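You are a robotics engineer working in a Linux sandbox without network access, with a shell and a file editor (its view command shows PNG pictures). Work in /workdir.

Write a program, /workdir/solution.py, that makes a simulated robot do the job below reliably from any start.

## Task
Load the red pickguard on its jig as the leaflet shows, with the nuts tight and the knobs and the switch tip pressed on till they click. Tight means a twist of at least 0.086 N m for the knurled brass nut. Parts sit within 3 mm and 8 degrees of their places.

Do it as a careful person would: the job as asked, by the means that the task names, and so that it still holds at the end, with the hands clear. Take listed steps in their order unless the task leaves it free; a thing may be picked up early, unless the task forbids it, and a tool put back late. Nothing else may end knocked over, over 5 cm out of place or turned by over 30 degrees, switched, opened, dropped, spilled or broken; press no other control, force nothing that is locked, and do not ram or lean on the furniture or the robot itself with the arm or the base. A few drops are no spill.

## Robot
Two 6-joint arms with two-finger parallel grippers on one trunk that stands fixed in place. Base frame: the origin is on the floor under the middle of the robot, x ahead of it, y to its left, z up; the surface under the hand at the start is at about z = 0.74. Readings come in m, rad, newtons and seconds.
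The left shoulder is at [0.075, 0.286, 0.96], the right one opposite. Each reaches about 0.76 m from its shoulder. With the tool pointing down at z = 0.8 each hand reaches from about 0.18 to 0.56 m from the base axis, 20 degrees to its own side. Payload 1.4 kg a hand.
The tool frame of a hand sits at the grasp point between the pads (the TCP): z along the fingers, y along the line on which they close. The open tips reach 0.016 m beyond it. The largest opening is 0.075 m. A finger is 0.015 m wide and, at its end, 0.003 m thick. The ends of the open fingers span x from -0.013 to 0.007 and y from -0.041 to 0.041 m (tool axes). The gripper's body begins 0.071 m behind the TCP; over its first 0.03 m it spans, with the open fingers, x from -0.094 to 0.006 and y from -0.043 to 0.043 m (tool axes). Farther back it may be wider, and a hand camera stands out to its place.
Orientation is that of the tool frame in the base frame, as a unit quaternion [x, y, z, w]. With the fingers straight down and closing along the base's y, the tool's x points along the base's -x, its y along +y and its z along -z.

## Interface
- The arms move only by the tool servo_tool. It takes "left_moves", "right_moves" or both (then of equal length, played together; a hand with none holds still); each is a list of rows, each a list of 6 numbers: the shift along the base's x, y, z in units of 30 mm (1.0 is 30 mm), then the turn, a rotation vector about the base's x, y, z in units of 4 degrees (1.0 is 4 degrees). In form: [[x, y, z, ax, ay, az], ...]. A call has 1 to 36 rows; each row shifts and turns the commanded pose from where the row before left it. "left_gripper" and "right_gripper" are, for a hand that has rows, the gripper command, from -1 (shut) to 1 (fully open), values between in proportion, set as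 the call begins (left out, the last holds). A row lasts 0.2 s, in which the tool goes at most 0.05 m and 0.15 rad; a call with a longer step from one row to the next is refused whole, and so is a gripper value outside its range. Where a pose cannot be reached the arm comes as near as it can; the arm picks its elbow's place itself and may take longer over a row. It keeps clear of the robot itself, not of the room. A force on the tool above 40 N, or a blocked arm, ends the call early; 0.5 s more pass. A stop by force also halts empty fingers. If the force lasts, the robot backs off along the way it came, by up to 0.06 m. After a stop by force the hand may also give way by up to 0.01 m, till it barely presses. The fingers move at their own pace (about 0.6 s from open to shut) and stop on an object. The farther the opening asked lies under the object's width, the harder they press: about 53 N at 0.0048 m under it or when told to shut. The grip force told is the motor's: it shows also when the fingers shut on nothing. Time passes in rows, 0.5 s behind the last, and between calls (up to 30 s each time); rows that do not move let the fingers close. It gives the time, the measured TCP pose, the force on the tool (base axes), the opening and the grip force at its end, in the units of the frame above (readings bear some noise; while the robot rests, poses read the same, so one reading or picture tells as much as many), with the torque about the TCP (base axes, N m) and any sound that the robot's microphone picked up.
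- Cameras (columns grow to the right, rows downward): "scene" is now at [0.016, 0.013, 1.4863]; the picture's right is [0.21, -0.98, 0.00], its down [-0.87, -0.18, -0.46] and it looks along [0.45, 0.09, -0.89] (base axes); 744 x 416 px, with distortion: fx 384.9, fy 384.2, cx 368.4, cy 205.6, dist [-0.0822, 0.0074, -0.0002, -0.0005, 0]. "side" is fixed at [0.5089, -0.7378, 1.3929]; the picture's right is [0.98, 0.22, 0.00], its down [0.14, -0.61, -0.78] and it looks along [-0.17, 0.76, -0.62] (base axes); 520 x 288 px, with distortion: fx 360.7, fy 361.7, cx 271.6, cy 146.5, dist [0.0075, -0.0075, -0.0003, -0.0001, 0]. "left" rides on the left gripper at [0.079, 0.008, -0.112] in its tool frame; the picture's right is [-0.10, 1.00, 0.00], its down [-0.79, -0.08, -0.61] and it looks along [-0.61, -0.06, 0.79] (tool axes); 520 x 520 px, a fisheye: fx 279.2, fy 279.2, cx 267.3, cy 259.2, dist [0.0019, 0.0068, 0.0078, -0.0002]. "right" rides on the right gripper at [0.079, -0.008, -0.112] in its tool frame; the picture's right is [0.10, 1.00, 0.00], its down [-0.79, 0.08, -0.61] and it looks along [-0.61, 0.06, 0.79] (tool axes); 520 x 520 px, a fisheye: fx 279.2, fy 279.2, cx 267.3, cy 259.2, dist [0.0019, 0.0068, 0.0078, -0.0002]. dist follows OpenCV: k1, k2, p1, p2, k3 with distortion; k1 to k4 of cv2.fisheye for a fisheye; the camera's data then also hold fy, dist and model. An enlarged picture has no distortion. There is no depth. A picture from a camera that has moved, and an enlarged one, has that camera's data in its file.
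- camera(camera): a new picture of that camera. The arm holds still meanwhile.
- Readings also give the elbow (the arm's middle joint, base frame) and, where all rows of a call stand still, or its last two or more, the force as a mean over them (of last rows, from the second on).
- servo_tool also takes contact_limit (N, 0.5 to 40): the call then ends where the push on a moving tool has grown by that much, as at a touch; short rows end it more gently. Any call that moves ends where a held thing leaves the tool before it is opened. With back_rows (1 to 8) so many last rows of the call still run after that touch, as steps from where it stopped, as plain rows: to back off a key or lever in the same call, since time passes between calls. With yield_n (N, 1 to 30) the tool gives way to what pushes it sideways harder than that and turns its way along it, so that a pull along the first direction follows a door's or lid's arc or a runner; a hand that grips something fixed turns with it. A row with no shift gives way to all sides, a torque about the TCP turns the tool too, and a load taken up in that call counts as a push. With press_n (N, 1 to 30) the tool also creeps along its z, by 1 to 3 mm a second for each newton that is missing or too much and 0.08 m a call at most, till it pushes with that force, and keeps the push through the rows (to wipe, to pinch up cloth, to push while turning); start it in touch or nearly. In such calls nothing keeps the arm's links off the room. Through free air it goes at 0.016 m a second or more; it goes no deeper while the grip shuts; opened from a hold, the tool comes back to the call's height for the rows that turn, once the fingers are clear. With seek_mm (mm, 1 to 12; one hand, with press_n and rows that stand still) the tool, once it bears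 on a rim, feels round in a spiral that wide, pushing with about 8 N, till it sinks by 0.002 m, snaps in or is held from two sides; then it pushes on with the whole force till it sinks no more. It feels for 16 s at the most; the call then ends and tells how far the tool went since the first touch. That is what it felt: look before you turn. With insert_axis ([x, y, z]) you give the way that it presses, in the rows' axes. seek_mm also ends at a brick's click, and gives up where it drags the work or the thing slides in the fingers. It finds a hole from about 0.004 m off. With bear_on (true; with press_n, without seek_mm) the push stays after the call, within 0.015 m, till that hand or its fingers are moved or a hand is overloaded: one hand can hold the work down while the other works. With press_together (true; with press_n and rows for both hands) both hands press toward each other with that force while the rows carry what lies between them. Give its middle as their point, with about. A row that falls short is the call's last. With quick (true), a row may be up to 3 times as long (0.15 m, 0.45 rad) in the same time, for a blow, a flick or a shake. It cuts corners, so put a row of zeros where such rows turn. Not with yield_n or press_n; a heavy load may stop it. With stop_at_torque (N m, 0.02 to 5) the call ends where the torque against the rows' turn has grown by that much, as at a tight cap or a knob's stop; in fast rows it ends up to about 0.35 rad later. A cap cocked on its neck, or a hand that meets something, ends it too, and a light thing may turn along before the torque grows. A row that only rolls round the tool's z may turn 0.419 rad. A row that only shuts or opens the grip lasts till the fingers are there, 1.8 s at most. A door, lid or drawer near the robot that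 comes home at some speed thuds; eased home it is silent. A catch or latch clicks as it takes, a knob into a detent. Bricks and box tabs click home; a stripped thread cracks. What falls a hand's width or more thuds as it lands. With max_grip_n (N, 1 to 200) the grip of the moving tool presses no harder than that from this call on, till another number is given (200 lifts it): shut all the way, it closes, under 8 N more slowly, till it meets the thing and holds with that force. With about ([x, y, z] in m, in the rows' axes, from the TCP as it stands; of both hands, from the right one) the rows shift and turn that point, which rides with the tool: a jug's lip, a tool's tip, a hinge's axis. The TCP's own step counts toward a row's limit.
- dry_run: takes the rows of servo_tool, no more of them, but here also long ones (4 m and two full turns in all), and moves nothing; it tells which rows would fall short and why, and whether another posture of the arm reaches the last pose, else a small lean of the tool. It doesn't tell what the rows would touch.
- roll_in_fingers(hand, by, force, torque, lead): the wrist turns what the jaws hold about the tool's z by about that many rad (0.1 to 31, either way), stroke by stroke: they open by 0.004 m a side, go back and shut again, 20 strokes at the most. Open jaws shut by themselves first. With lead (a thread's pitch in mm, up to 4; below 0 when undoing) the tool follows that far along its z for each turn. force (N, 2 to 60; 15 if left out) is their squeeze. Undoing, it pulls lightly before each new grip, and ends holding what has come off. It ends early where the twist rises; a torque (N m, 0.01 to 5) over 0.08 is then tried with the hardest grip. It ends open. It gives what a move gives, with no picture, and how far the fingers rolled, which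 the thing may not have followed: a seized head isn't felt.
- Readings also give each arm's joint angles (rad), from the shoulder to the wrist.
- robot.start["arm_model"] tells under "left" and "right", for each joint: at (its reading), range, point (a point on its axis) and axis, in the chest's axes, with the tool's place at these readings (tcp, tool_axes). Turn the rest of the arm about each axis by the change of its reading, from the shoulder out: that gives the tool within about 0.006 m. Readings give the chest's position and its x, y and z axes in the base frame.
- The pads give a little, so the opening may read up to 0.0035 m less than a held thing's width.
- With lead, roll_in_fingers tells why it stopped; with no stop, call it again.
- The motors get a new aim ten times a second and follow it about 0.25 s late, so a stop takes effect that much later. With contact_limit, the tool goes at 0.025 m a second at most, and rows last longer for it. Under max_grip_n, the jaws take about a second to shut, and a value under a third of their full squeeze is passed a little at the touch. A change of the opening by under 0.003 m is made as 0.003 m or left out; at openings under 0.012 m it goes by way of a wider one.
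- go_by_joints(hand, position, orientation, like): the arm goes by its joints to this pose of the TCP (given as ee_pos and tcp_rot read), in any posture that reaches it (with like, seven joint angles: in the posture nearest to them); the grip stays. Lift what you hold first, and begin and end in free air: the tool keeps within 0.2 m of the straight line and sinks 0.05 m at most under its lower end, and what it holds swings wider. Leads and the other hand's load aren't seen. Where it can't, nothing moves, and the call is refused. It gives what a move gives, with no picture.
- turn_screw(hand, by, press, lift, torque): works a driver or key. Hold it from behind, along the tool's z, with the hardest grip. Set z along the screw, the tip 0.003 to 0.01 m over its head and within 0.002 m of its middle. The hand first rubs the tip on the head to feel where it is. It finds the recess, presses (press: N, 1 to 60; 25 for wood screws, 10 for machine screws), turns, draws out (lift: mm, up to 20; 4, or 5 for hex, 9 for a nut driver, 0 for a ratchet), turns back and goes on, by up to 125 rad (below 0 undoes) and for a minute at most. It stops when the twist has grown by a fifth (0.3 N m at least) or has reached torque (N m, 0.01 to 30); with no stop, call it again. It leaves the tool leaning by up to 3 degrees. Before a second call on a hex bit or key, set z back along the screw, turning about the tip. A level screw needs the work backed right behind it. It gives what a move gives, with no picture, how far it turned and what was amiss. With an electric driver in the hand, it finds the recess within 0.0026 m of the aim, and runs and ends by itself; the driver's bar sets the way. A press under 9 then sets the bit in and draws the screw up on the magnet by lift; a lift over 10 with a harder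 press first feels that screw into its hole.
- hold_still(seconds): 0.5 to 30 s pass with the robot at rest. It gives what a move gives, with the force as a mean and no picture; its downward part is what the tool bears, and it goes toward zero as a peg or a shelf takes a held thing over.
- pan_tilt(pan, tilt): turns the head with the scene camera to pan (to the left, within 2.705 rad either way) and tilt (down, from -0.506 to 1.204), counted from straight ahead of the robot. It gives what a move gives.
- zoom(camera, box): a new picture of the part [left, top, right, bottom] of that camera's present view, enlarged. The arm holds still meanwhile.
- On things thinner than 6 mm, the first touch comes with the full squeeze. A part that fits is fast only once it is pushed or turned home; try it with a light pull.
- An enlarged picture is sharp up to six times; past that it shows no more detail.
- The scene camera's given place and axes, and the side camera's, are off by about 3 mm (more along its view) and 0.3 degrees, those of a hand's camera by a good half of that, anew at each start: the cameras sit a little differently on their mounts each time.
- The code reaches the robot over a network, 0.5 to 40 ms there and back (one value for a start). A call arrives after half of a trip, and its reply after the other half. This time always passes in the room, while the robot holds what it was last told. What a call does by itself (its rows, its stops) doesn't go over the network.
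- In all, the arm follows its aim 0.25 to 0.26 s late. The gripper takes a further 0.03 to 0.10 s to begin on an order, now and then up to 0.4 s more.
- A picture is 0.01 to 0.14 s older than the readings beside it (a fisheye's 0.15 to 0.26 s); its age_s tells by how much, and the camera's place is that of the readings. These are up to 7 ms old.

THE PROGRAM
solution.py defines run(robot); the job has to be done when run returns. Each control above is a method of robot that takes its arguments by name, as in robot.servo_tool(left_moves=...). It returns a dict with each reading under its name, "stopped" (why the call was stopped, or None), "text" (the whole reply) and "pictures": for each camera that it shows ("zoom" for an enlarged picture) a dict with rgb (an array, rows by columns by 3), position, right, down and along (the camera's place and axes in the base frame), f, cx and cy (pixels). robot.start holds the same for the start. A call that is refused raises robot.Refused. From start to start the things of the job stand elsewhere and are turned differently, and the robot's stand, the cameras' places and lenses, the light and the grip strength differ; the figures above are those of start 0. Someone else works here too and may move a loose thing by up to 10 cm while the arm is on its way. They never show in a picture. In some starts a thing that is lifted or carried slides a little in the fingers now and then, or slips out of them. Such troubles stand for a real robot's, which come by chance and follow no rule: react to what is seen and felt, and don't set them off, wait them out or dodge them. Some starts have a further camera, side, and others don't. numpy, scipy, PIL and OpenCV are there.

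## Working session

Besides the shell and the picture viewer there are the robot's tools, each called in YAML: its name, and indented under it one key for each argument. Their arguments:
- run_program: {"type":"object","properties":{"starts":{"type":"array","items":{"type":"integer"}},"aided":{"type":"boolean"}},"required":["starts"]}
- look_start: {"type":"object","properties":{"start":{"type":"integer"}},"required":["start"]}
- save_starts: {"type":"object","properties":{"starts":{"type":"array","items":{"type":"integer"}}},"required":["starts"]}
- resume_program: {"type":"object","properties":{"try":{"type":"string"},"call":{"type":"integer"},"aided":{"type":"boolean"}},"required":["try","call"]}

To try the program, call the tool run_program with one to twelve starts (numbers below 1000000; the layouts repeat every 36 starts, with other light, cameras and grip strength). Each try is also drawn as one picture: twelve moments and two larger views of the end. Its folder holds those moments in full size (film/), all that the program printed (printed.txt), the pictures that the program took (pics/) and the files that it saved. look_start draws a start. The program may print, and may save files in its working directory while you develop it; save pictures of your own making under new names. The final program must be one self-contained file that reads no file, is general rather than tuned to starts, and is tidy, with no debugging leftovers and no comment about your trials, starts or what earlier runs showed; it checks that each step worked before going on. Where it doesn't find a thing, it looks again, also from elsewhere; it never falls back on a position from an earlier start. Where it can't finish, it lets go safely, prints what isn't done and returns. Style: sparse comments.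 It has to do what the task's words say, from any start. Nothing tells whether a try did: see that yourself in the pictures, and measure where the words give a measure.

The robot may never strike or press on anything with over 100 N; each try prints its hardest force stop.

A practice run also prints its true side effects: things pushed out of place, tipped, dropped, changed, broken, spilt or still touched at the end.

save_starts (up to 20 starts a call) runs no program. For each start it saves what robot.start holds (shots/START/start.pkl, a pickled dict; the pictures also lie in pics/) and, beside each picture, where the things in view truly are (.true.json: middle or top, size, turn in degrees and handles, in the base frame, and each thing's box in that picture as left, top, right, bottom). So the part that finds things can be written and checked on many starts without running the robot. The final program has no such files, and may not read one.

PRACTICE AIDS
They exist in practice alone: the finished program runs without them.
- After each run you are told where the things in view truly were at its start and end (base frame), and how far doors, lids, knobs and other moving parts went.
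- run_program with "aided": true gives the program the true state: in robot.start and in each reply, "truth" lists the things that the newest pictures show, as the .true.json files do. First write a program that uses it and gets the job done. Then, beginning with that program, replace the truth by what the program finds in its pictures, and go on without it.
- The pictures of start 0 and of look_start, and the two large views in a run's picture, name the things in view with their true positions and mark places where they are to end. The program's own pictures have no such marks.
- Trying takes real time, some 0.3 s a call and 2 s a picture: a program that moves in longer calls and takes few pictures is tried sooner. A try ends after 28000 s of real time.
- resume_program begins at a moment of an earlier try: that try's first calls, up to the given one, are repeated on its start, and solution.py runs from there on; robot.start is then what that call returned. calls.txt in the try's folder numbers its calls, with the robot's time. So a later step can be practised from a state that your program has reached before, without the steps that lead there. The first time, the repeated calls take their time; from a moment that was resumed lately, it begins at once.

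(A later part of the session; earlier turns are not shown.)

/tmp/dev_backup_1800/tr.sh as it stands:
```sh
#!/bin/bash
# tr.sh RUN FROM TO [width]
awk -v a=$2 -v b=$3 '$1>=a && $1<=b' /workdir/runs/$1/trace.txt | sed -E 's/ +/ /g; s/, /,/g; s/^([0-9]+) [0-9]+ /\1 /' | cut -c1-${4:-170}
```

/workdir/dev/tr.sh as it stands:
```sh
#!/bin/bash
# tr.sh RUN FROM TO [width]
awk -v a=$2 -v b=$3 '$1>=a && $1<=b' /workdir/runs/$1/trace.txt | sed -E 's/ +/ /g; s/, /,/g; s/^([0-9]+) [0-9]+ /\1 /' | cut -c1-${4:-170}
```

```bash
cd /workdir/dev; cat p8_job.py
```

```text
# From the jig's middle: the bench's corners, and where other people's things and the wall stand, with their heights.
BENCH_LOW, BENCH_HIGH = np.array([-0.225, -0.425]), np.array([0.35, 0.4])
NEIGHBOURS = [((-1, 0.41), (1, 2), 0.02), ((0.04, 0.42), (1, 2), 0.09), ((0.16, 0.44), (1, 2), 0.27),
              ((-1, -2), (1, -0.43), 0.06), ((0.1, -2), (1, -0.422), 0.12), ((0.14, -2), (1, -0.58), 0.27),
              ((0.365, -2), (1, 2), 1.0)]

# Each step: kind, where on the jig, and in mm the height of its base when home and where it first touches.
Step = namedtuple("Step", "kind spot seat entry")
STEPS = ([Step(COIL, spot, -8.0, 0.0) for spot in COIL_SPOTS] + [Step(COVER, spot, -5.0, 10.3) for spot in COIL_SPOTS]
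         + [Step(POT, spot, -8.0, 0.0) for spot in POT_SPOTS] + [Step(SWITCH, SWITCH_SPOT, -24.0, 0.0)]
         + [Step(GUARD, (0, 0, 0), 5.0, 28.0)] + [Step(NUT, spot, 13.0, 28.0) for spot in POT_SPOTS]
         + [Step(KNOB, spot, 13.7, 28.0) for spot in POT_SPOTS] + [Step(TIP, SWITCH_SPOT, 14.0, 22.5)])
GUARD_TOP = 0.0073
TIGHT = 0.16
# How far aside a round part is set to rest on the rim of its place.
RIMS = {POT.name: 0.0045, KNOB.name: 0.0062, TIP.name: 0.0035}
# Where a part is tried in turn, in mm away from the camera and aside.
OFFSETS = np.vstack([np.outer([0, 0, 0.6, 0.6, -0.6, -0.6], [1, 0]), ring(1.4, 6)]) * MM
WIDE = (18, 13, 9, 6, 4, 2.5)
# How far the pickguard may sink when it slides in the fingers.
DROOP = pose(FINGERTIP, rot_y(0.28)) @ pose(-FINGERTIP)


def above(T, height):
    return shifted(T, [0, 0, height])


class Bench:
    """What is known of the things on the bench, and the ways of looking at them."""

    def __init__(self, robot):
        self.robot = robot
        self.arms = [Arm(robot, side) for side in SIDES]
        self.active, self.load, self.hold, self.started, self.way_back = None, None, None, None, []
        self.loose, self.mounted, self.fixtures, self.gone, self.failures, self.sought = [], [], {}, [], 0, None

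    def things(self):
        return self.mounted + self.loose + list(self.fixtures.values())

    def relief(self, *without):
        return Relief(self.ground, [thing for thing in self.things() if thing not in without and thing is not self.load])

    def missing(self):
        names = [step.kind.name for step in STEPS[len(self.mounted) - 1:]]
        for thing in self.loose:
            names.remove(thing.name)
        return names

    def park(self):
        arm = self.active
        if arm:
            arm.drift = np.eye(4)
            try:
                path = route(arm, PARKED[arm.side], self.relief(), arm.opening)
            except Failed:
                way_back, self.way_back = self.way_back, []
                arm.follow(way_back or [arm.q])
                path = route(arm, PARKED[arm.side], self.relief(), arm.opening)
            if not arm.follow(path):
                raise Failed("the %s arm was stopped on its way" % arm.side)
            self.active = None

    def travel(self, arm, T, opening=None):
        if self.active is not arm:
            self.park()
            self.active = arm
        arm.resync()
        if opening is not None and opening < arm.opening:
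            arm.grip(opening)
        load = apply(self.hold, self.load.shape.corners) if self.load else None
        if self.load and self.load.kind is GUARD:
            load = np.vstack([load, apply(DROOP, load)])
        path = route(arm, arm.joints(T), self.relief(), arm.width if opening is None else opening, load)
        self.way_back = path[::-1] + [arm.q]
        if not arm.follow(path, still=3, **({} if opening is None else arm.grip_options(opening))):
            raise Failed("the %s arm was stopped on its way" % arm.side)

    def scene_view(self, middle=None, zoom=4.0):
        if middle is None:
            view = self.wide = View(self.robot.camera(camera="scene")["pictures"]["scene"])
        else:
            size = np.array([self.wide.w, self.wide.h])
            middle = np.clip(middle, size / zoom / 2, size - size / zoom / 2)
            frame = np.r_[middle - size / zoom / 2, middle + size / zoom / 2]
            view = View(self.robot.zoom(camera="scene", box=frame.tolist())["pictures"]["zoom"])
        view.T = self.scene_error @ view.T
        return view

    def find_jig(self):
        self.jig, self.scene_error = Thing(JIG, flat_pose(0.45, 0.1, JIG_TOP, 0)), np.eye(4)
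        for pan in (0.15, -0.3, 0.6):
            self.robot.pan_tilt(pan=pan, tilt=1.05)
            flat = level_view([self.scene_view()], JIG_TOP, (0.1, -0.5), (0.85, 0.7), 0.0015)
            start = best_shift(flat, [turned(self.jig.pose, a, self.jig.centre()) for a in np.arange(-5, 6) * 0.03],
                               lambda *_: JIG.shape.edges, 0.35, 2)[1]
            views = [self.scene_view(self.wide.project(apply(start, [dx, 0, 0])), 4.4) for dx in (-0.08, 0.08)]
            fit = fit_pose(views, lambda *_: JIG.shape.edges, start, start, [0.01] * 3 + [0.008, 0.008, 0.03], (16, 12, 8, 5, 3, 2.5))
            if fit.support > 0.4:
                break
        else:
            raise Failed("the jig is not in view")
        self.wood = wood_tone(self.wide, Thing(JIG, fit.pose))
        self.lay_out(flat_pose(*fit.pose[:2, 3], JIG_TOP, yaw_of(fit.pose)))
        self.scene_error = self.jig.pose @ inv(fit.pose)

    def lay_out(self, T):
        self.jig.pose, self.mounted = T, [self.jig]
        self.low, self.high = T[:2, 3] + BENCH_LOW, T[:2, 3] + BENCH_HIGH
        self.ground = np.full(MAP_SIZE, TABLE, np.float32)
        for low, high, height in NEIGHBOURS:
            (x0, y0), (x1, y1) = np.maximum(map_cells(T[:2, 3] + [low, high]), 0)
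            self.ground[x0:x1, y0:y1] = TABLE + height

    def bench_views(self):
        """Enlarged pictures from the head that together show the whole bench."""
        wide = self.scene_view()
        grid = np.mgrid[self.low[0]:self.high[0] + 0.04:0.02, self.low[1] - 0.03:self.high[1] + 0.04:0.02].reshape(2, -1).T
        uv = wide.project(raised(grid[grid[:, 0] > SLAB_HIGH[0] + 0.02], TABLE))
        tile, views = np.array([wide.w, wide.h]) / 4 - 14, []
        for row in np.arange(uv[:, 1].min(), uv[:, 1].max(), tile[1]):
            band = uv[(uv[:, 1] > row - 8) & (uv[:, 1] < row + tile[1] + 8), 0]
            views += [self.scene_view(np.array([column, row]) + tile / 2) for column in np.arange(band.min(), band.max(), tile[0])]
        return views

    def find_large(self, flat, kind, place, turns, reach):
        thing = Thing(kind, self.jig.pose @ pose(place))
        tries = [turned(thing.pose, a, thing.pose[:3, 3]) for a in turns]
        thing.pose = best_shift(flat, tries, lambda view, T: visible_edges(view, thing, T, self.things()), reach, 2)[1]
        fit = fit_thing(flat, thing, self.things(), world_prior(thing.pose, [0.005, 0.005, 0.0005], [0.002, 0.002, 0.05]), (6, 4, 2.5, 2.5))
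        thing.pose = fit.pose
        return thing, fit.support

    def find_guard(self, flat):
        """Adds the pickguard to the loose things: it lies on its stand, or else askew where it fell."""
        guard, support = self.find_large(flat, GUARD, (0, 0.15, -0.0085), np.arange(-20, 21) * 0.03, 0.3)
        if support < 0.6 and "stand" in self.fixtures:
            fits = []
            for height in (-0.02, 0, 0.02):
                T = self.find_large(flat, GUARD, (0, 0.1, height), np.arange(-40, 41) * 0.03, 0.3)[0].pose
                fits += [fit_thing(flat, guard, self.mounted, [0.01] * 3 + [0.08] * 3, WIDE + (2.5,), T @ pose(R=rot(turn)))
                         for turn in raised(np.vstack([ring(0.08, 6), ring(0.2, 10)]), 0)]
            guard.pose, support = max(fits, key=lambda fit: fit.support)[:2]
        if support > 0.4:
            self.loose.append(guard)
            self.fixtures.setdefault("stand", Thing(STAND, guard.pose))

    def survey(self):
        """Finds all that is not on the jig anew, with the head's camera."""
        self.park()
        views, known = self.bench_views(), self.loose
        self.loose = [thing for thing in known if thing.kind is not GUARD and self.beyond_survey(thing)]
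        flat = level_view(views, TABLE, self.low - 0.03, self.high + 0.05, 0.001)
        for name in ("leaflet", "bar"):
            self.fixtures.pop(name, None)
        if GUARD.name in self.missing():
            self.find_guard(flat)
        self.fixtures["leaflet"] = self.find_large(flat, LEAFLET, (0.18, 0, -0.03), np.arange(-8, 9) * 0.02, 0.16)[0]
        bar, support = self.find_large(flat, BAR, (-0.12, -0.24, -0.03), np.arange(0, PI, 0.04), 0.15)
        if support > 0.3:
            self.fixtures["bar"] = bar
        self.search(views, self.low, self.high, self.wood)
        self.loose = [thing for thing in self.loose if thing.kind is GUARD or thing in known or not thing.near(self.gone, 0.005)]
        for thing in known:
            twin = next((other for other in self.loose if other.name == thing.name and thing.near([other], 0.004)), None)
            if twin and thing.kind is NUT_UPSIDE_DOWN:
                twin.become(thing.kind, thing.pose)
        for thing in self.loose if known else ():
            thing.unsure = not thing.near([old for old in known if old.kind is thing.kind and not old.unsure], 0.004)

    def beyond_survey(self, thing):
        """Whether the head would miss a known thing: one that has fallen over, lies at its seat or is out of its sight."""
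        fallen = thing.kind.rest is not None and not thing.unsure
        at_seat = thing.seat is not None and norm((thing.pose - thing.seat)[:2, 3]) < 0.03
        return fallen or at_seat or self.hidden(apply(thing.pose, thing.shape.corners)).mean() > 0.2

    def hidden(self, pts):
        """Which points the head can't see."""
        eye = self.wide.T[:3, 3]
        return np.any([SLAB.hides(eye, pts)] + [thing.shape.hides(apply(inv(thing.pose), eye), apply(inv(thing.pose), pts))
                                               for thing in [self.jig, *self.fixtures.values()]], 0)

    def search(self, views, low, high, wood):
        kinds = PARTS * 2 + tuple(kind for kind in FALLEN if part_name(kind) == self.sought)
        for support in [None] + [thing for thing in self.things() if thing.name in TOPS]:
            corners = np.array([low, high]) if support is None else apply(support.pose, support.shape.corners)[:, :2]
            start, end = np.maximum(low, corners.min(0)), np.minimum(high, corners.max(0))
            if self.missing() and (end - start > 0.01).all():
                self.loose += find_parts(views, start, end, self.missing(), kinds, self.things(), wood, support)

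    def viewpoints(self, arm, points, line):
        """For each point a random tool pose whose camera sees it along line, and which of these poses are safe."""
        tools = random_tools(len(points), 0.9)
        turns, distances = tools[:, :3, :3], np.linspace(0.2, 0.3, len(points))
        tools[:, :3, 3] = points - np.einsum("nij,nj->ni", turns, CAMERA_PLACE + np.outer(distances, line))
        q = arm.rough_joints(tools)
        keep = np.flatnonzero((joint_margin(q) > 0.12) & (q[:, 2] > 0.9) & (turns[:, 2] @ line < -0.55))
        clear = self.relief().room(tools[keep], FULL_OPENING, 25) > 0.04
        return tools, keep[clear & (body_gap(arm, tools[keep], FULL_OPENING) > 0.03)]

    def go_over(self, point, slant=0.05):
        """Brings a hand's camera over a point, as nearly at this slant as it gets; gives that arm, if there is one."""
        line, options = unit(np.array([-0.26, 0, 0.97])), []
        for arm in self.arms:
            tools, keep = self.viewpoints(arm, np.tile(point, (4000, 1)), line)
            costs = (np.abs(np.arccos(-tools[keep, 2, :3] @ line) - slant)
                     + 0.05 * np.abs(arm.rough_joints(tools[keep])[:, 5]) + 0.15 * (arm is not self.active))
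            options += [(cost, arm, T) for cost, T in zip(costs, tools[keep])]
        if options:
            _, arm, T = min(options, key=lambda option: option[0])
            arm.drift = np.eye(4)
            self.travel(arm, T, FULL_OPENING)
            return arm

    def look_round(self, name=None):
        """Looks for missing parts with the hands' cameras where the head can't see; for a named one, everywhere."""
        relief, patch, places = self.relief(), np.mgrid[-0.05:0.06:0.02, -0.06:0.07:0.02, 0:1].reshape(3, -1).T, []
        for x in np.linspace(self.low[0] + 0.055, self.high[0] - 0.06, 4):
            for y in np.linspace(self.low[1] + 0.07, self.high[1] - 0.07, 6):
                pts = patch + [x, y, TABLE]
                if np.mean(relief.height(pts, 1) < TABLE + 0.05) > 0.3:
                    places.append((np.mean(self.hidden(pts) & (relief.height(pts, 1) < TABLE + 0.002)) < 0.15, y > 0.1, x, y))
        if name in self.missing() and name != GUARD.name and self.gone and self.gone[-1].name == name:
            lost = self.gone.pop()
            places.append((False, -1, *lost.centre()[:2]))
            lost.pose = self.grounded(lost)
            self.loose.append(lost)
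            with suppress(Failed):
                self.inspect(lost, 0.05)
        for plain, _, x, y in sorted(places):
            for thing in [thing for thing in self.loose if thing.unsure and thing.kind in FALLEN]:
                with suppress(Failed):
                    self.inspect(thing)
            enough = any(thing.name == name for thing in self.loose) if name else plain or not self.missing()
            if enough:
                return
            point = np.array([x, y, TABLE])
            if arm := self.go_over(point):
                self.search([arm.picture(point, 0.125)], np.maximum(self.low, point[:2] - 0.1),
                            np.minimum(self.high, point[:2] + 0.1), arm.wood)

    def fit_mounted(self, views, point, shift, turn, reach=0.0, reaches=(18, 12, 8, 5, 3, 2.5)):
        """Fits the jig with what is on it to pictures from one place; the pose that it gives is that of point."""
        frame = start = pose(point)
        samples = {view: np.vstack([carried(visible_edges(view, thing, thing.pose, self.things()), inv(frame) @ thing.pose)
                                    for thing in self.mounted]) for view in views}
        if reach:
            tries = [above(turned(frame, a, point), h) for a in np.arange(-2, 3) * turn / 2 for h in (-0.7 * reach, 0, 0.7 * reach)]
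            start = best_shift(views[-1], tries, lambda view, _: samples[view], 2.2 * reach, 4)[1]
        return fit_pose(views, lambda view, _: samples[view], frame if start is None else start, frame, [shift] * 3 + [turn] * 3, reaches)

    def calibrate(self, arm):
        """Looks at the jig from many sides to learn where this arm's hand truly is."""
        points = self.jig.pose[:3, 3] + np.random.default_rng(2).uniform([-0.1, -0.07, 0], [0.06, 0.07, 0], (3000, 3))
        tools, keep = self.viewpoints(arm, points, np.array([-0.48, 0, 0.88]))
        q = arm.rough_joints(tools)
        chosen = [keep[np.abs(q[keep, 4:]).sum(1).argmin()]]
        while len(chosen) < 9:
            gaps = np.linalg.norm((q[keep, None] - q[chosen]) * [3, 1.5, 1, 1, 1, 0.7], axis=-1).min(1)
            chosen.append(keep[gaps.argmax()])
        sightings, good, woods, here = [], [], [], q[chosen[0]]
        while chosen:
            i = chosen.pop(int(np.abs(q[chosen] - here).max(1).argmin()))
            here = q[i]
            try:
                self.travel(arm, tools[i], FULL_OPENING)
            except Failed:
                continue
            view, sure = arm.picture(points[i], 0.12), len(good) >= 4
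            fit = self.fit_mounted([view], points[i], 0.03, 0.03 if sure else 0.11, 0.006 if sure else 0.018)
            if fit.support > 0.45 and fit.count > 80:
                spread = np.linalg.inv(fit.info + np.eye(6)) + np.diag([0.0003] * 3 + [0.0015] * 3) ** 2
                sightings.append((fit.support, view, inv(view.T) @ fit.pose, pose(points[i]), np.linalg.inv(np.linalg.cholesky(spread))))
                good = [seen[1:] for seen in sightings if seen[0] > 0.8 * max(seen[0] for seen in sightings)]
                woods.append(wood_tone(view, self.jig))
                arm.calibrate(good)
        arm.find_fingers([seen[1] for seen in sightings])
        if len(good) < 5 or arm.calibrate(good) > 2.5:
            raise Failed("the %s hand's camera can't make out the jig" % arm.side)
        arm.wood = np.median(woods, 0)

    def match(self, view, thing, trial, reach, span):
        """The best fit of a guess at how a thing lies, shifted by up to reach and turned by up to span."""
        kind, others = trial.kind, [other for other in self.things() if other is not thing]
        step = min(0.003 / kind.shape.radius, 0.26)
        turns = np.arange(-int(span / step), int(span / step) + 1) * step if kind is not POT else [0]
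        starts = [best_shift(view, [turned(trial.pose, a, trial.centre()) for a in group],
                             lambda view, T: visible_edges(view, trial, T, others), reach)
                  for group in np.array_split(turns, int(np.ceil(len(turns) / max(3, len(turns) / 8))))]
        starts = [trial.pose] + [T for _, T in sorted(starts, key=lambda pair: -pair[0])[:3] if T is not None]
        fit = max((fit_thing(view, trial, others, world_prior(T, [0.005, 0.005, 0.0015], [0.008, 0.008, 0.1]), (10, 7, 5, 3, 2.5), T)
                   for T in starts), key=lambda fit: fit.support)
        if kind is POT:
            trial.pose = by_its_board(view, Thing(POT, fit.pose), others, PI)
            return fit_thing(view, trial, others, world_prior(trial.pose, [0.001] * 3, [0.008, 0.008, 0.02]), (4, 3, 2.5))
        return fit

    def grounded(self, thing):
        """The level pose in which a thing would rest on what is under it."""
        level = np.percentile(self.relief(thing).height(thing.centre() + raised(ring(0.6 * thing.shape.radius, 16), 0), 0), 40)
        return flat_pose(*thing.pose[:2, 3], level, yaw_of(thing.pose))

    def see_loose(self, arm, thing, reach=0.014):
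        """Looks at a thing under the hand and corrects its pose."""
        view = arm.picture(thing.centre(), thing.shape.radius + reach + 0.006)
        if len(visible_edges(view, thing, thing.pose, self.things())) < 12:
            return
        fit = self.match(view, thing, copy(thing), reach, 0.1 * (thing.kind.period > 0))
        if fit.support < 0.37:
            self.forget(thing)
        thing.pose = fit.pose

    def at_rest(self, view, thing, reach):
        """The best fit among the ways in which a part stands or lies on a level top: the part so, and the fit's support."""
        kinds = [kind for kind in PARTS + FALLEN + OVERTURNED if part_name(kind) == thing.name and kind.shape is not thing.shape]
        start, rivals = self.grounded(thing), []
        for kind in [thing.kind][thing.is_propped():] + kinds:
            fit = self.match(view, thing, Thing(kind, start), reach, kind.period / 2)
            found = Thing(kind, fit.pose)
            rivals.append((found, fit.support * self.likely(view, found, thing), fit.count))
        fair = 0.7 * max(support for _, support, _ in rivals)
        return max(rivals, key=lambda rival: (rival[1] - fair) * rival[2])[:2]

    def likely(self, view, found, thing):
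        twins = [other for other in self.things() if other is not thing and other.name == thing.name]
        return colour_misfit(view, found, view.arm.wood) < 16 and not found.near(twins, 0.008) and not green_beside(view, found)

    def any_way(self, views, thing, reach, found):
        """Weighs a part that was found at rest against all the ways in which it could be propped up."""
        def support(rival):
            fits = [fit_thing(view, rival, others, [0.0015] * 3 + [0.01] * 3, (6, 4, 3, 2.5)) for view in views]
            return (np.mean([fit.support for fit in fits]) - 0.07 * rival.is_propped()) * self.likely(views[0], rival, thing)

        others, point = [other for other in self.things() if other is not thing], thing.centre()
        heights = self.relief(thing).height(point + raised(ring(reach, 24), 0), 0)
        levels = {TABLE if height < JIG_TOP - 0.012 else JIG_TOP + 0.003 for height in heights}
        rivals = find_any_way(views, next(kind for kind in PARTS if kind.name == thing.name), point, levels, reach, others)
        for rival in rivals[:1]:
            thing.become(rival.kind, rival.pose)
            rivals.append(self.at_rest(views[0], thing, 0.006)[0])
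        return max(((rival, support(rival)) for rival in [found] + rivals), key=lambda pair: pair[1])

    def inspect(self, thing, reach=0.014):
        """Looks at a thing from above, where it shows best whether it stands or lies; after a mishap, also from aside."""
        thing.unsure, point, radius = False, thing.centre(), thing.shape.radius + reach + 0.012
        if arm := self.go_over(point):
            view = arm.picture(point, radius)
            found, support = self.at_rest(view, thing, reach)
            if self.failures and support < 0.65 and (arm := self.go_over(point, 0.6)):
                found, support = self.any_way([view, arm.picture(point, radius)], thing, reach, found)
            if support < 0.37:
                thing.pose = shifted(thing.pose, point - thing.centre())
                self.forget(thing)
            thing.become(found.kind, found.pose)

    def forget(self, thing):
        self.loose.remove(thing)
        self.gone.append(thing)
        self.started = None if thing is self.started else self.started
        raise Failed("the %s is not where it was" % thing.name)

    def see_held(self, view, wide=False):
        """Corrects where the part lies in the fingers."""
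        thing, frame = self.load, view.tool @ pose((0, 0, 0.01))
        if view.width < 0.003:
            raise Failed("the %s has slipped out" % thing.name)
        inner = inv(frame) @ view.tool @ self.hold

        def edges(view, T):
            return carried(visible_edges(view, thing, T @ inner, self.things()), inner)

        fit = fit_pose([view], edges, frame, frame, [0.0007] * 3 + [0.02] * 3, WIDE if wide else (8, 5, 3, 2.5))
        if fit.support < 0.5 or (wide and thing.kind is GUARD):
            turns, drops = ((product((-0.05, 0, 0.05), (-0.05, 0, 0.06, 0.13, 0.2, 0.27), (-0.05, 0, 0.05)), [0]) if thing.kind is GUARD
                            else (np.outer(np.arange(-3, 4), [0, 0.13, 0]), np.arange(-1, 4) * 0.003))
            starts = [above(frame @ pose(R=rot(turn)), -drop) for turn in turns for drop in drops]
            fits = [fit_pose([view], edges, T, T, world_prior(T, [0.001, 0.001, 0.002], [0.03] * 3), WIDE) for T in starts]
            caution = (0.15 + 6 / max(fit.count, 1)) * np.array([20, 20, 20, 1, 1, 1])
            fit = max(fit._replace(support=fit.support + 0.04), *fits, key=lambda fit: fit.support - norm(caution * difference(frame, fit.pose)))
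        thing.pose = fit.pose @ inner
        self.hold = inv(view.tool) @ thing.pose
        return fit

    def refit(self, view, thing):
        """Corrects the place and heading of a part that stands on the jig, within the play that it has there."""
        sigma = world_prior(thing.pose, [0.0005, 0.0005, 0.00005], [0.0005, 0.0005, 0.02])
        fit = fit_thing(view, thing, self.things(), sigma, (6, 4, 3, 2.5))
        if fit.support > 0.4 and fit.count > 50 and norm(fit.pose[:2, 3] - thing.seat[:2, 3]) < 0.0015:
            thing.pose = fit.pose

    def find_lever(self, view, switch):
        """Corrects the switch's place by the bright end of its lever, which the pickguard may have pushed aside."""
        lever, others = Thing(LEVER, switch.pose), [thing for thing in self.things() if thing is not switch]
        start = best_shift(view, [lever.pose], lambda view, T: visible_edges(view, lever, T, others), 0.0025, 1)[1]
        if start is not None:
            fit = fit_thing(view, lever, others, world_prior(start, [0.001, 0.001, 0.00005], [0.0005] * 3), (3, 2.5, 2.5), start)
            if fit.support > 0.45 and fit.count > 20:
                switch.pose = fit.pose

    def sight(self, arm, point, radius, target=None, wide=False):
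        """One picture that ties the hand to the jig, and the held part to the hand."""
        view = arm.picture(point, radius)
        if self.load:
            self.load.pose = view.tool @ self.hold
        views, fit = [view], self.fit_mounted([view], point, 0.002, 0.004)
        if fit.count < 110:
            views.append(arm.picture(point, radius + 0.045))
            fit = self.fit_mounted(views, point, 0.002, 0.004)
        if fit.support < 0.55:
            fit = max(fit, self.fit_mounted(views, point, 0.004, 0.004, 0.004), key=lambda fit: fit.support)
        if fit.support < 0.3:
            raise Failed("the jig can't be made out")
        arm.drift = pose(point) @ inv(fit.pose) @ arm.drift
        arm.place_view(view)
        if self.load:
            view.held = self.see_held(view, wide)
        if target:
            self.refit(view, target)
        return view
```

```bash
cd /workdir/dev; cat p4_things.py p9z_run.py; cat ed.py; cat off.py
```

```text
TABLE, JIG_TOP = 0.74, 0.77
POLES = (np.arange(6) - 2.5) * 10.4
COIL_SPOTS = [(82, 34, 90), (22, 34, 90), (-38, 34, 80)]
POT_SPOTS = [(-38, -39, -90), (-83, -49, -90), (-118, -75, -90)]
SWITCH_SPOT = (14, -58, 40)
PEGS = [(116, 78), (120, -46), (-30, -84), (-70, 88)]
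GUARD_FACE = np.array([
    [136.8, 87.7], [80.5, 99.3], [-85.7, 99.3], [-85.7, 75.8], [-64, 75.8], [-64, -7.2], [-108.8, -7.2],
    [-138.2, -38.6], [-138.2, -100.5], [24.5, -100.5], [74.6, -62.4], [136.8, -62.4], [136.8, -30.2],
    [119.4, 4.8], [107.1, 4.8], [107.1, 63.9], [136.8, 63.9]])


def jig_shape():
    marks = [mark(box(296, 220), 0, 1, 6.0), mark(rectangle(-127, -113, 11.3, 86.6), 0, 0, 5.0)]
    marks += [mark(placed(tapered(42.5, 11, 27.1, 4.3), *spot), 0, -1, 3.0) for spot in COIL_SPOTS]
    for spot in POT_SPOTS:
        marks += [mark(placed(ring(12.9, 12)[2:11], *spot), 0, -1, 3.0, closed=False),
                  mark(placed(rectangle(10, 19, -9.5, 9.5), *spot), 0, -1, 3.0, closed=False)]
    marks += [mark(placed(box(40.9, 13), *SWITCH_SPOT), 0, -1, 3.0)] + [mark(ring(7, 16, peg), 5) for peg in PEGS]
    return Shape([], marks, bulk=[prism(box(296, 220), -30, 0)] + [prism(ring(7, 12, peg), 0, 5) for peg in PEGS])


def guard_shape():
    marks = [mark(GUARD_FACE, 2.3, -1, 4.0), mark(placed(box(30, 4.4), *SWITCH_SPOT), 2.3)]
    marks += [mark(placed(stadium(71.8, 19.6, 6), *spot), 2.3, 0, 3.0) for spot in COIL_SPOTS]
    marks += [mark(ring(5.1, 12, spot[:2]), 2.3) for spot in POT_SPOTS]
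    pieces = [[0, 1, 2, 3, 16], [4, 5, 14, 15], [5, 6, 7, 8, 9, 10], [5, 10, 11, 12, 13]]
    return Shape([], marks, bulk=[prism(GUARD_FACE[piece], 0, 2.3) for piece in pieces])


def leaflet_shape():
    face = np.array([[0, -211, 0], [153, -211, 261], [153, 211, 261], [0, 211, 0]], float)
    normal = unit(np.array([-261, 0, 153.0]))
    rim = [row for a, b in zip(face, np.roll(face, -1, 0)) for row in line_samples(a, b, 8.0, 1, normal, normal, 1)]
    depths = (0, 4, 10, 18, 28, 40, 60, 90, 120, 153)
    slices = [[[x, y, z] for x in pair for y in (-211, 211) for z in (-1, x * 261 / 153)] for pair in zip(depths, depths[1:])]
    return Shape([], [np.array(rim)], bulk=slices + [prism(rectangle(153, 200, -211, 211), 0, 261)])


def lying(kind, tilt, period, grips):
    R = rot(np.radians(tilt))
    corners = kind.shape.corners @ R.T
    rest = pose(-np.r_[(corners.min(0) + corners.max(0))[:2] / 2, corners[:, 2].min()], R)
    return Kind("lying " + kind.name, kind.shape.moved(rest), period, kind.colour, grips, kind, rest)


def hollow(outline):
    return mark(outline, 0, -1, face=(0, 0, -1))


def along(*places):
    return [(x, 0) for x in places]


def across(*places):
    return [(0, y) for y in places]


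# A grip: directions of closing in degrees, width, height of the fingertips, and places on the part, in mm.
# From a cost of 1 on it only serves to fetch a part that can't be taken otherwise.
Grip = namedtuple("Grip", "directions width tips places cost", defaults=(along(0), 0.0))
# A kind's colour is in tones against the jig's wood.
# A part that lies is a kind of its own, which a quarter turn makes the upright one.
Kind = namedtuple("Kind", "name shape period colour grips upright rest", defaults=(None, (), None, None))
ROUND, ACROSS, LENGTHWISE = tuple(range(0, 360, 15)), (90, 270), (0, 180)
ASKEW = (60, 75, 105, 120, 240, 255, 285, 300)
MIDDLE, ENDS = along(0, -10, 10), along(0, -10, 10, -18, 18, -25, 25)

JIG = Kind("jig", jig_shape(), 2 * PI)
LEAFLET = Kind("leaflet", leaflet_shape(), 2 * PI)
STAND = Kind("stand", Shape([prism(box(196, 118), -22, -0.5)], step=50), 2 * PI)
BAR = Kind("bar", Shape([prism(box(152, 28), 0, 14)], creases=False, step=4.0), PI)
SLAB = Shape([prism(rectangle(-200, 163, -435, 435), 798, 863)], step=500)
HORN = [(-75, 87.5)]
GUARD = Kind("pickguard", guard_shape(), 2 * PI, None, [Grip((88, 268), 25, -3, HORN), Grip((88, 268), 25, 0.3, HORN, 1.0)])
COIL = Kind("coil", Shape(
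    [prism(tapered(42, 10.5, 27, 4.2), 0, 2.5), prism(stadium(64.8, 13.2), 2.5, 16.6), prism(stadium(65.3, 13.6), 16.6, 18)],
    [mark(ring(2.65, 10, (x, 0)), 18.7, 1) for x in POLES], creases=False),
    PI, (-1.1, -0.16, 0.07), [Grip(ACROSS, 14, 11.5, MIDDLE), Grip(LENGTHWISE, 65.6, 11.5, cost=0.3),
                              Grip(ACROSS, 14, 13.5, ENDS, 1.0), Grip(LENGTHWISE, 65.6, 13.5, cost=1.2),
                              Grip(ASKEW, 21, 13, ENDS, 2.0)])
COVER = Kind("cover", Shape(
    [loft((stadium(70.7, 18.6), 0), (stadium(70.7, 18.6), 17), (stadium(68.7, 16.6), 18.05))],
    [mark(ring(2.57, 10, (x, 0)), 18.05, -1) for x in POLES] + [hollow(stadium(66.4, 14.3))]),
    PI, (-0.02, -0.16, 0.02), [Grip(ACROSS, 18.4, 8, MIDDLE), Grip(LENGTHWISE, 70.4, 8, cost=0.7),
                               Grip(ACROSS, 18.4, 12.5, ENDS, 1.0), Grip(LENGTHWISE, 70.4, 12.5, cost=1.5),
                               Grip(ASKEW, 26, 12, ENDS, 2.0)])
POT = Kind("pot", Shape(
    [lathe((11.8, 0), (11.8, 10.6)), lathe((11.7, 10.6), (11.7, 13.5)), prism(rectangle(6, 18.2, -9.1, 9.1), 8.3, 10.6),
     lathe((4.7, 13.5), (4.7, 21.6), n=16), lathe((2.9, 21.6), (2.9, 34.9), (2.2, 36), n=12)]),
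    2 * PI, (-0.5, -0.14, 0.06), [Grip(ROUND[12:], 9.5, 15.3), Grip(ROUND[:12], 9.5, 15.3, cost=0.5), Grip(ROUND, 5.8, 25, cost=1.0)])
SWITCH = Kind("switch", Shape(
    [prism(box(39.7, 11.9), 4, 19.5), prism(box(39.7, 11.9), 19.5, 28.9), prism(box(49.9, 12), 28.9, 29.7),
     prism(box(6.7, 2), 29.7, 36.8), lathe((1.4, 36.8), (1.4, 45.1), (0.5, 45.7), n=10)], bulk=[prism(box(38, 10), 0, 4)]),
    PI, (-0.5, -0.29, 0.01), [Grip(ACROSS, 12, 24, MIDDLE), Grip(LENGTHWISE, 50, 25, cost=0.5),
                             Grip(ASKEW, 19, 24, along(0, -14, 14), 2.0)])
NUT = Kind("nut", Shape([lathe((7.5, 0), (7.5, 4.4), (7.0, 5))], [mark(ring(4.9, 16), 5), mark(ring(7.0, 28), 5)]),
           0, (-0.58, -0.17, 0.03), [Grip(ROUND, 15, 0.6)])
KNOB = Kind("knob", Shape([lathe((9.5, 0), (9.5, 15.5), (8.25, 17.3), (4, 18.7))],
                          [mark(ring(9.5, 28), 15.5), mark(ring(8.25, 28), 17.3), hollow(ring(3.2, 14))]),
            0, (-0.23, -0.36, 0.05), [Grip(ROUND, 19, 4), Grip(ROUND, 19, 11, cost=1.0)])
TIP = Kind("switch tip", Shape([lathe((5.3, 0), (5.9, 0.7), (5.9, 13.9), (4.8, 15.7), (2.3, 16.9), n=20)],
                                 [hollow(ring(1.7, 10)), hollow(ring(2.5, 10))], step=1.5, creases=False),
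           0, (0.06, -0.16, 0.02), [Grip(ROUND, 11.8, 3)])
LEVER = Kind("lever", Shape([], [mark(ring(1.4, 24), 45, 1, 0.4), mark(box(7, 2.3), 36.9, 1, 1.0)], bulk=[lathe((1.4, 37), (1.4, 44.9), n=10)]), PI)
LYING_TIP = lying(TIP, (0, 90, 0), 2 * PI, [Grip(ACROSS, 11.8, 1, along(0, 2, 4, 6)), Grip(LENGTHWISE, 16.9, 1, cost=1.0),
                                              Grip(ROUND, 18.5, 1, cost=2.0)])
LYING_COIL = lying(COIL, (102, 0, 0), 2 * PI, [Grip(LENGTHWISE, 65.6, 3, across(-2, -4)), Grip(ACROSS, 19, 6, MIDDLE, 0.3)])
LYING_COVER = lying(COVER, (90, 0, 0), 2 * PI, [Grip(LENGTHWISE, 70.4, 3, across(0, -3)), Grip(ACROSS, 18, 8, MIDDLE, 0.3)])
LYING_KNOB = lying(KNOB, (0, 90, 0), 2 * PI, [Grip(ACROSS, 19, 3, along(0, 2, 4)), Grip(LENGTHWISE, 18.7, 4, cost=1.0)])
NUT_ON_EDGE = lying(NUT, (0, 90, 0), PI, [Grip(ACROSS, 15, 0.6, along(0, 4.4, 5))])
NUT_UPSIDE_DOWN = lying(NUT_ON_EDGE, (0, 90, 0), 0, [Grip(ACROSS, 15, 0.6, along(0, 1)), Grip(ROUND, 15, 0.6, cost=0.3)])._replace(shape=NUT.shape)
PARTS = (COIL, COVER, SWITCH, POT, KNOB, NUT, LYING_TIP, TIP)
FALLEN = (LYING_COIL, LYING_COVER, LYING_KNOB, NUT_ON_EDGE,
          lying(SWITCH, (90, 0, 0), 2 * PI, [Grip(LENGTHWISE, 39.7, 1, across(10, 13))]),
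          lying(POT, (88.9, 14.1, 0), 2 * PI, [Grip((9, 189), 9.5, 8, [(-1.7, -1.2)])]),
          lying(POT, (-88.9, 14.1, 0), 2 * PI, [Grip((171, 351), 9.5, 8, [(-1.7, 1.2)])])._replace(name="pot on its other side"))
OVERTURNED = (lying(LYING_COIL, (78, 0, 0), PI, [Grip(LENGTHWISE, 65.6, 3), Grip(ACROSS, 21, 12, MIDDLE, 0.3)]),
              lying(LYING_COVER, (90, 0, 0), PI, [Grip(LENGTHWISE, 70.4, 3), Grip(ACROSS, 18.4, 8, MIDDLE, 0.3)]),
              lying(LYING_KNOB, (0, 90, 0), 0, [Grip(ACROSS, 19, 5), Grip(ROUND, 19, 5, cost=0.3)]),
              lying(LYING_TIP, (0, 90, 0), 0, [Grip(ACROSS, 11.8, 5), Grip(ROUND, 11.8, 5, cost=0.3)]))
SHINY = (POT.name, SWITCH.name, NUT.name, KNOB.name)
TOPS = {"jig": 0.0, "pickguard": 0.0023, "bar": 0.014}


def part_name(kind):
    return part_name(kind.upright) if kind.upright else kind.name


class Thing:
    def __init__(self, kind, T):
        self.name, self.seat, self.unsure = part_name(kind), None, bool(kind.upright)
        self.become(kind, T)

    def become(self, kind, T):
        self.kind, self.shape, self.pose = kind, kind.shape, T

    def centre(self):
        return apply(self.pose, self.shape.centre)

    def near(self, things, distance):
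        return any(norm(thing.centre() - self.centre()) < distance for thing in things)

    def is_propped(self):
        return self.kind.rest is not None and not self.kind.upright


def propped(kind, T):
    """A part that leans on something in a pose of its own. Any narrow place that is no wedge will do to fetch it from there."""
    tilted, grips = lying(kind, np.degrees(rotvec(T[:3, :3])), 2 * PI, []), []
    pts, top = tilted.shape.edges[:, :3] / MM, 2 * tilted.shape.centre[2] / MM
    for tips in np.linspace(0.6, max(top - 6, 0.6), 7):
        options = []
        for direction, offset in product(ROUND, (0, -5, 5)):
            turn = rot_z(np.radians(direction))
            ahead, aside, height = (pts @ turn).T
            band, upper = (ahead[(height > tips + rise) & (np.abs(aside - offset) < 7)] for rise in (0, 3))
            if len(upper) > 3 and 8 < np.ptp(band) < 71:
                cost = 2 + 0.015 * (np.ptp(band) + abs(tips - 0.3 * top) + 2 * abs(offset)) + 0.3 * (np.ptp(band) - np.ptp(upper))
                options.append(Grip([direction], np.ptp(band), tips, [turn[:2, :2] @ [(band.min() + band.max()) / 2, offset]], cost))
        grips += sorted(options, key=lambda grip: grip.cost)[:14]
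    return Thing(tilted._replace(name=kind.name, grips=grips, upright=None), T @ inv(tilted.rest))


FINGER_SIDE = np.array([[7, 16], [-3, 16], [-55, -36], [-94, -48], [-94, -71], [7, -71]], float)


def finger_thickness(x, z):
    return np.interp(16 - z, [0, 25, 60, 87], [3, 8, 27, 27])


def finger_solid():
    inner = [[x, 0, z] for x, z in FINGER_SIDE[[0, 1, 2, 5]]] + [[-55, 0, -71]]
    return Solid(inner + [[7, 3, 16], [-3, 3, 16], [7, 30, -45], [-55, 22, -45], [7, 30, -71]])


FINGER = finger_solid()
PALM = Solid(prism(rectangle(-96, 8, -65, 65), -220, -64))


def hand_hides(eye, pts, opening):
    """Which points, in the tool's axes, lie behind the fingers or the palm."""
    hidden = PALM.hides(eye, pts, 0.002)
    for flip in ([1, 1, 1], [1, -1, 1]):
        shift = [0, opening / 2, 0]
        hidden |= FINGER.hides(eye * flip - shift, pts * flip - shift, 0.0012)
    return hidden


def hand_points():
    """Points on the hand in mm, and for each how far it moves with the opening."""
    rim = np.vstack([np.linspace(a, b, n, endpoint=False) for a, b, n in zip(
        FINGER_SIDE, np.roll(FINGER_SIDE, -1, 0), (3, 9, 4, 2, 4, 1))] + [[[7, z] for z in (-45, -30, -15, -5, 3, 9, 13)]])
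    fingers = [[x, s * y, z, s / 2] for x, z in rim for s in (1, -1) for y in (0, finger_thickness(x, z))]
    body = [[x, y, z, 0] for x in (-94, -60, -27, 6) for y in np.array([-43, -15, 15, 43]) * (1.3 if x > -90 else 1)
            for z in (-71, -101)]
    body += [[x, y, z, 0] for z, r in ((-125, 32), (-165, 42), (-205, 45)) for x, y in ring(r, 8, (-44, 0))]
    body += [[x, y, z, 0] for x in (64, 94) for y in (-22, 0, 22) for z in (-103, -133)] + [[35, 0, -115, 0]]
    return np.array(fingers + body, float)


def finger_edges():
    """The outline of the two dark fingertips when they are fully open."""
    lines = np.array([[-23, 0.33, -4, -4, -0.16, 15], [-2, 0.23, 16, 5, 0.23, 16], [6.1, 0.2, 16, 6.1, 2.2, 16], [6, 3.2, 13, 6, 6.75, -7]])
    return np.array([row for side in (1, -1) for a, b in (lines.reshape(-1, 2, 3) + [0, 37.45, 0]) * [1, side, 1]
                     for row in line_samples(a, b, 1.0, side, (0, 0, 1), (0, 0, 1), 1)])


HAND, FINGER_EDGES = hand_points(), finger_edges()
FINGERTIP = np.array([0.002, 0.0, 0.016])


def run(robot):
    job = Job(robot)
    try:
        job.work()
        print("Done: the pickguard is loaded.")
    except Exception as failure:
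        print("Stopped:", failure)
        job.withdraw()
        print("Not done:", ", ".join(step.kind.name for step in STEPS[max(len(job.mounted) - 1, 0):]) or "parking the arm")
def sub(f,a,b):
    s=open(f).read(); assert s.count(a)==1,(f,a,s.count(a)); open(f,'w').write(s.replace(a,b))
def between(f,a,b,new):
    s=open(f).read(); i=s.index(a); j=s.index(b,i) if b else len(s); open(f,'w').write(s[:i]+new+s[j:])
from fake import *
from mont import mont
import time
m=load_solution()
def state(run,call):
    R=Replay(run); m.TAP=m.Tap(R); m.LINES.append(''); job=m.Job(m.TAP); m.restore(job,R.d['saved'][max(k for k in R.d['saved'] if k<=call)]); return R,job
def view_at(R,job,c):
    name,kw,r=R.d['log'][c-1]; v=m.View(dict(list(r['pictures'].values())[0],rgb=cv2.imread(R.pic[c])[:,:,::-1]))
    if kw['camera']=='scene': v.T=job.scene_error@v.T; return v
    arm=job.arms[kw['camera']=='right']; arm.drift=np.eye(4)
    for n,k,r in R.d['log'][max(c-4,0):c]:
        if arm.side+'_ee_pos' in r: arm.read(r)
    v.arm,v.width,v.q,v.play=arm,arm.width,arm.q,arm.play; arm.place_view(v); return v
def drawn(v,things,others=(),size=450):
    im=cv2.resize(np.ascontiguousarray(v.rgb[:,:,::-1]),None,fx=size/v.w,fy=size/v.w,interpolation=cv2.INTER_AREA)
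    for j,t in enumerate(things):
        for u in (v.project(m.apply(t.pose,m.visible_edges(v,t,t.pose,list(others))[:,:3]))+0.5)*size/v.w-0.5:
            cv2.circle(im,(int(u[0]*16),int(u[1]*16)),14,[(0,255,0),(255,0,255),(0,0,255)][j%3],-1,cv2.LINE_AA,4)
    return im
```

```bash
cd /workdir/dev; ls ../runs | tr '\n' ' ' | tail -c 1500; echo; cat ev.sh; for r in $(ls ../runs | grep -E "start(0|36|72|108|144|180)$" | tail -6); do echo == $r; grep -a -E "slide|Done|Stopped|Not done" ../runs/$r/trace.txt | cut -c1-160 | head -8; done
```

```text
 013_start6 014_start1 014_start13 014_start3 014_start6 015_start13 016_start10 016_start12 016_start3 016_start6 017_start10 017_start12 017_start16 017_start6 018_start10 019_start10 020_start10 021_start10 022_start10 023_start10 024_start10 025_start10 026_start10 027_start10 028_start10 029_start0 029_start1 029_start10 029_start12 029_start13 029_start16 029_start3 029_start4 029_start5 029_start6 029_start7 029_start8 030_start0 030_start10 030_start12 030_start13 030_start3 030_start4 030_start7 031_start0 032_start0 032_start11 032_start17 032_start2 032_start6 033_start0 033_start11 033_start17 033_start2 033_start6 034_start0 034_start15 034_start17 035_start0 035_start15 035_start17 035_start2 036_start36 036_start37 036_start38 036_start42 036_start44 036_start47 036_start48 036_start51 036_start52 036_start53 037_start36 038_start39 038_start40 038_start41 038_start43 038_start45 038_start46 038_start72 038_start74 038_start78 038_start83 038_start84 038_start87 039_start108 039_start110 039_start119 039_start73 039_start75 039_start77 039_start80 039_start81 039_start85 039_start86 039_start88 039_start89 040_start110 040_start73 040_start80 040_start88 041_start109 041_start117 041_start122 041_start125 041_start144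 041_start146 041_start147 041_start148 041_start149 041_start150 041_start151 041_start152 042_start180 042_start181 042_start182 042_start183 042_start186 042_start188 042_start189 042_start191 042_start193 042_start194 042_start195 042_start197 
#!/bin/bash
# ev.sh RUN FROM TO [width]: events only
./tr.sh $1 $2 $3 ${4:-150} | grep -v "^[0-9]* fit \| move \|settle\|survey\|look_round\|PRINT\| swing \| sight "
== 036_start36
505 1048 PRINT Stopped: the right arm was stopped on its way
510 1058 PRINT Not done: pot, switch, pickguard, nut, nut, nut, knob, knob, knob, switch tip
== 037_start36
== 038_start72
484 883 PRINT Stopped: the switch is not where it was
486 892 PRINT Not done: switch, pickguard, nut, nut, nut, knob, knob, knob, switch tip
== 039_start108
476 945 PRINT Stopped: the cover is not where it was
478 953 PRINT Not done: cover, pot, pot, pot, switch, pickguard, nut, nut, nut, knob, knob, knob, switch tip
== 041_start144
956 1630    slide (20) SLID
    self.slide(thing)
  File "solution.py", line 2038, in slide
    arm, T, depth, shift = plan_slide(self.arms, thing, self.relief(thing), self.low[0])
  File "solution.py", line 1411, in plan_slide
    for rank, (cost, shift) in enumerate(sorted(slides(arms, thing, relief, edge), key=lambda option: option[0])[:40]):
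  File "solution.py", line 1380, in slides
== 042_start180
1093 1548    slide (13) SLID
1106 1603    slide (13) SLID
1118 1656    slide (12) SLID
1130 1709    slide (12) SLID
1142 1761    slide (12) SLID
1155 1817    slide (13) SLID
1226 2042    slide (16) SLID
  File "solution.py", line 2067, in slidegrep: ../runs/037_start36/trace.txt: No such file or directory
```

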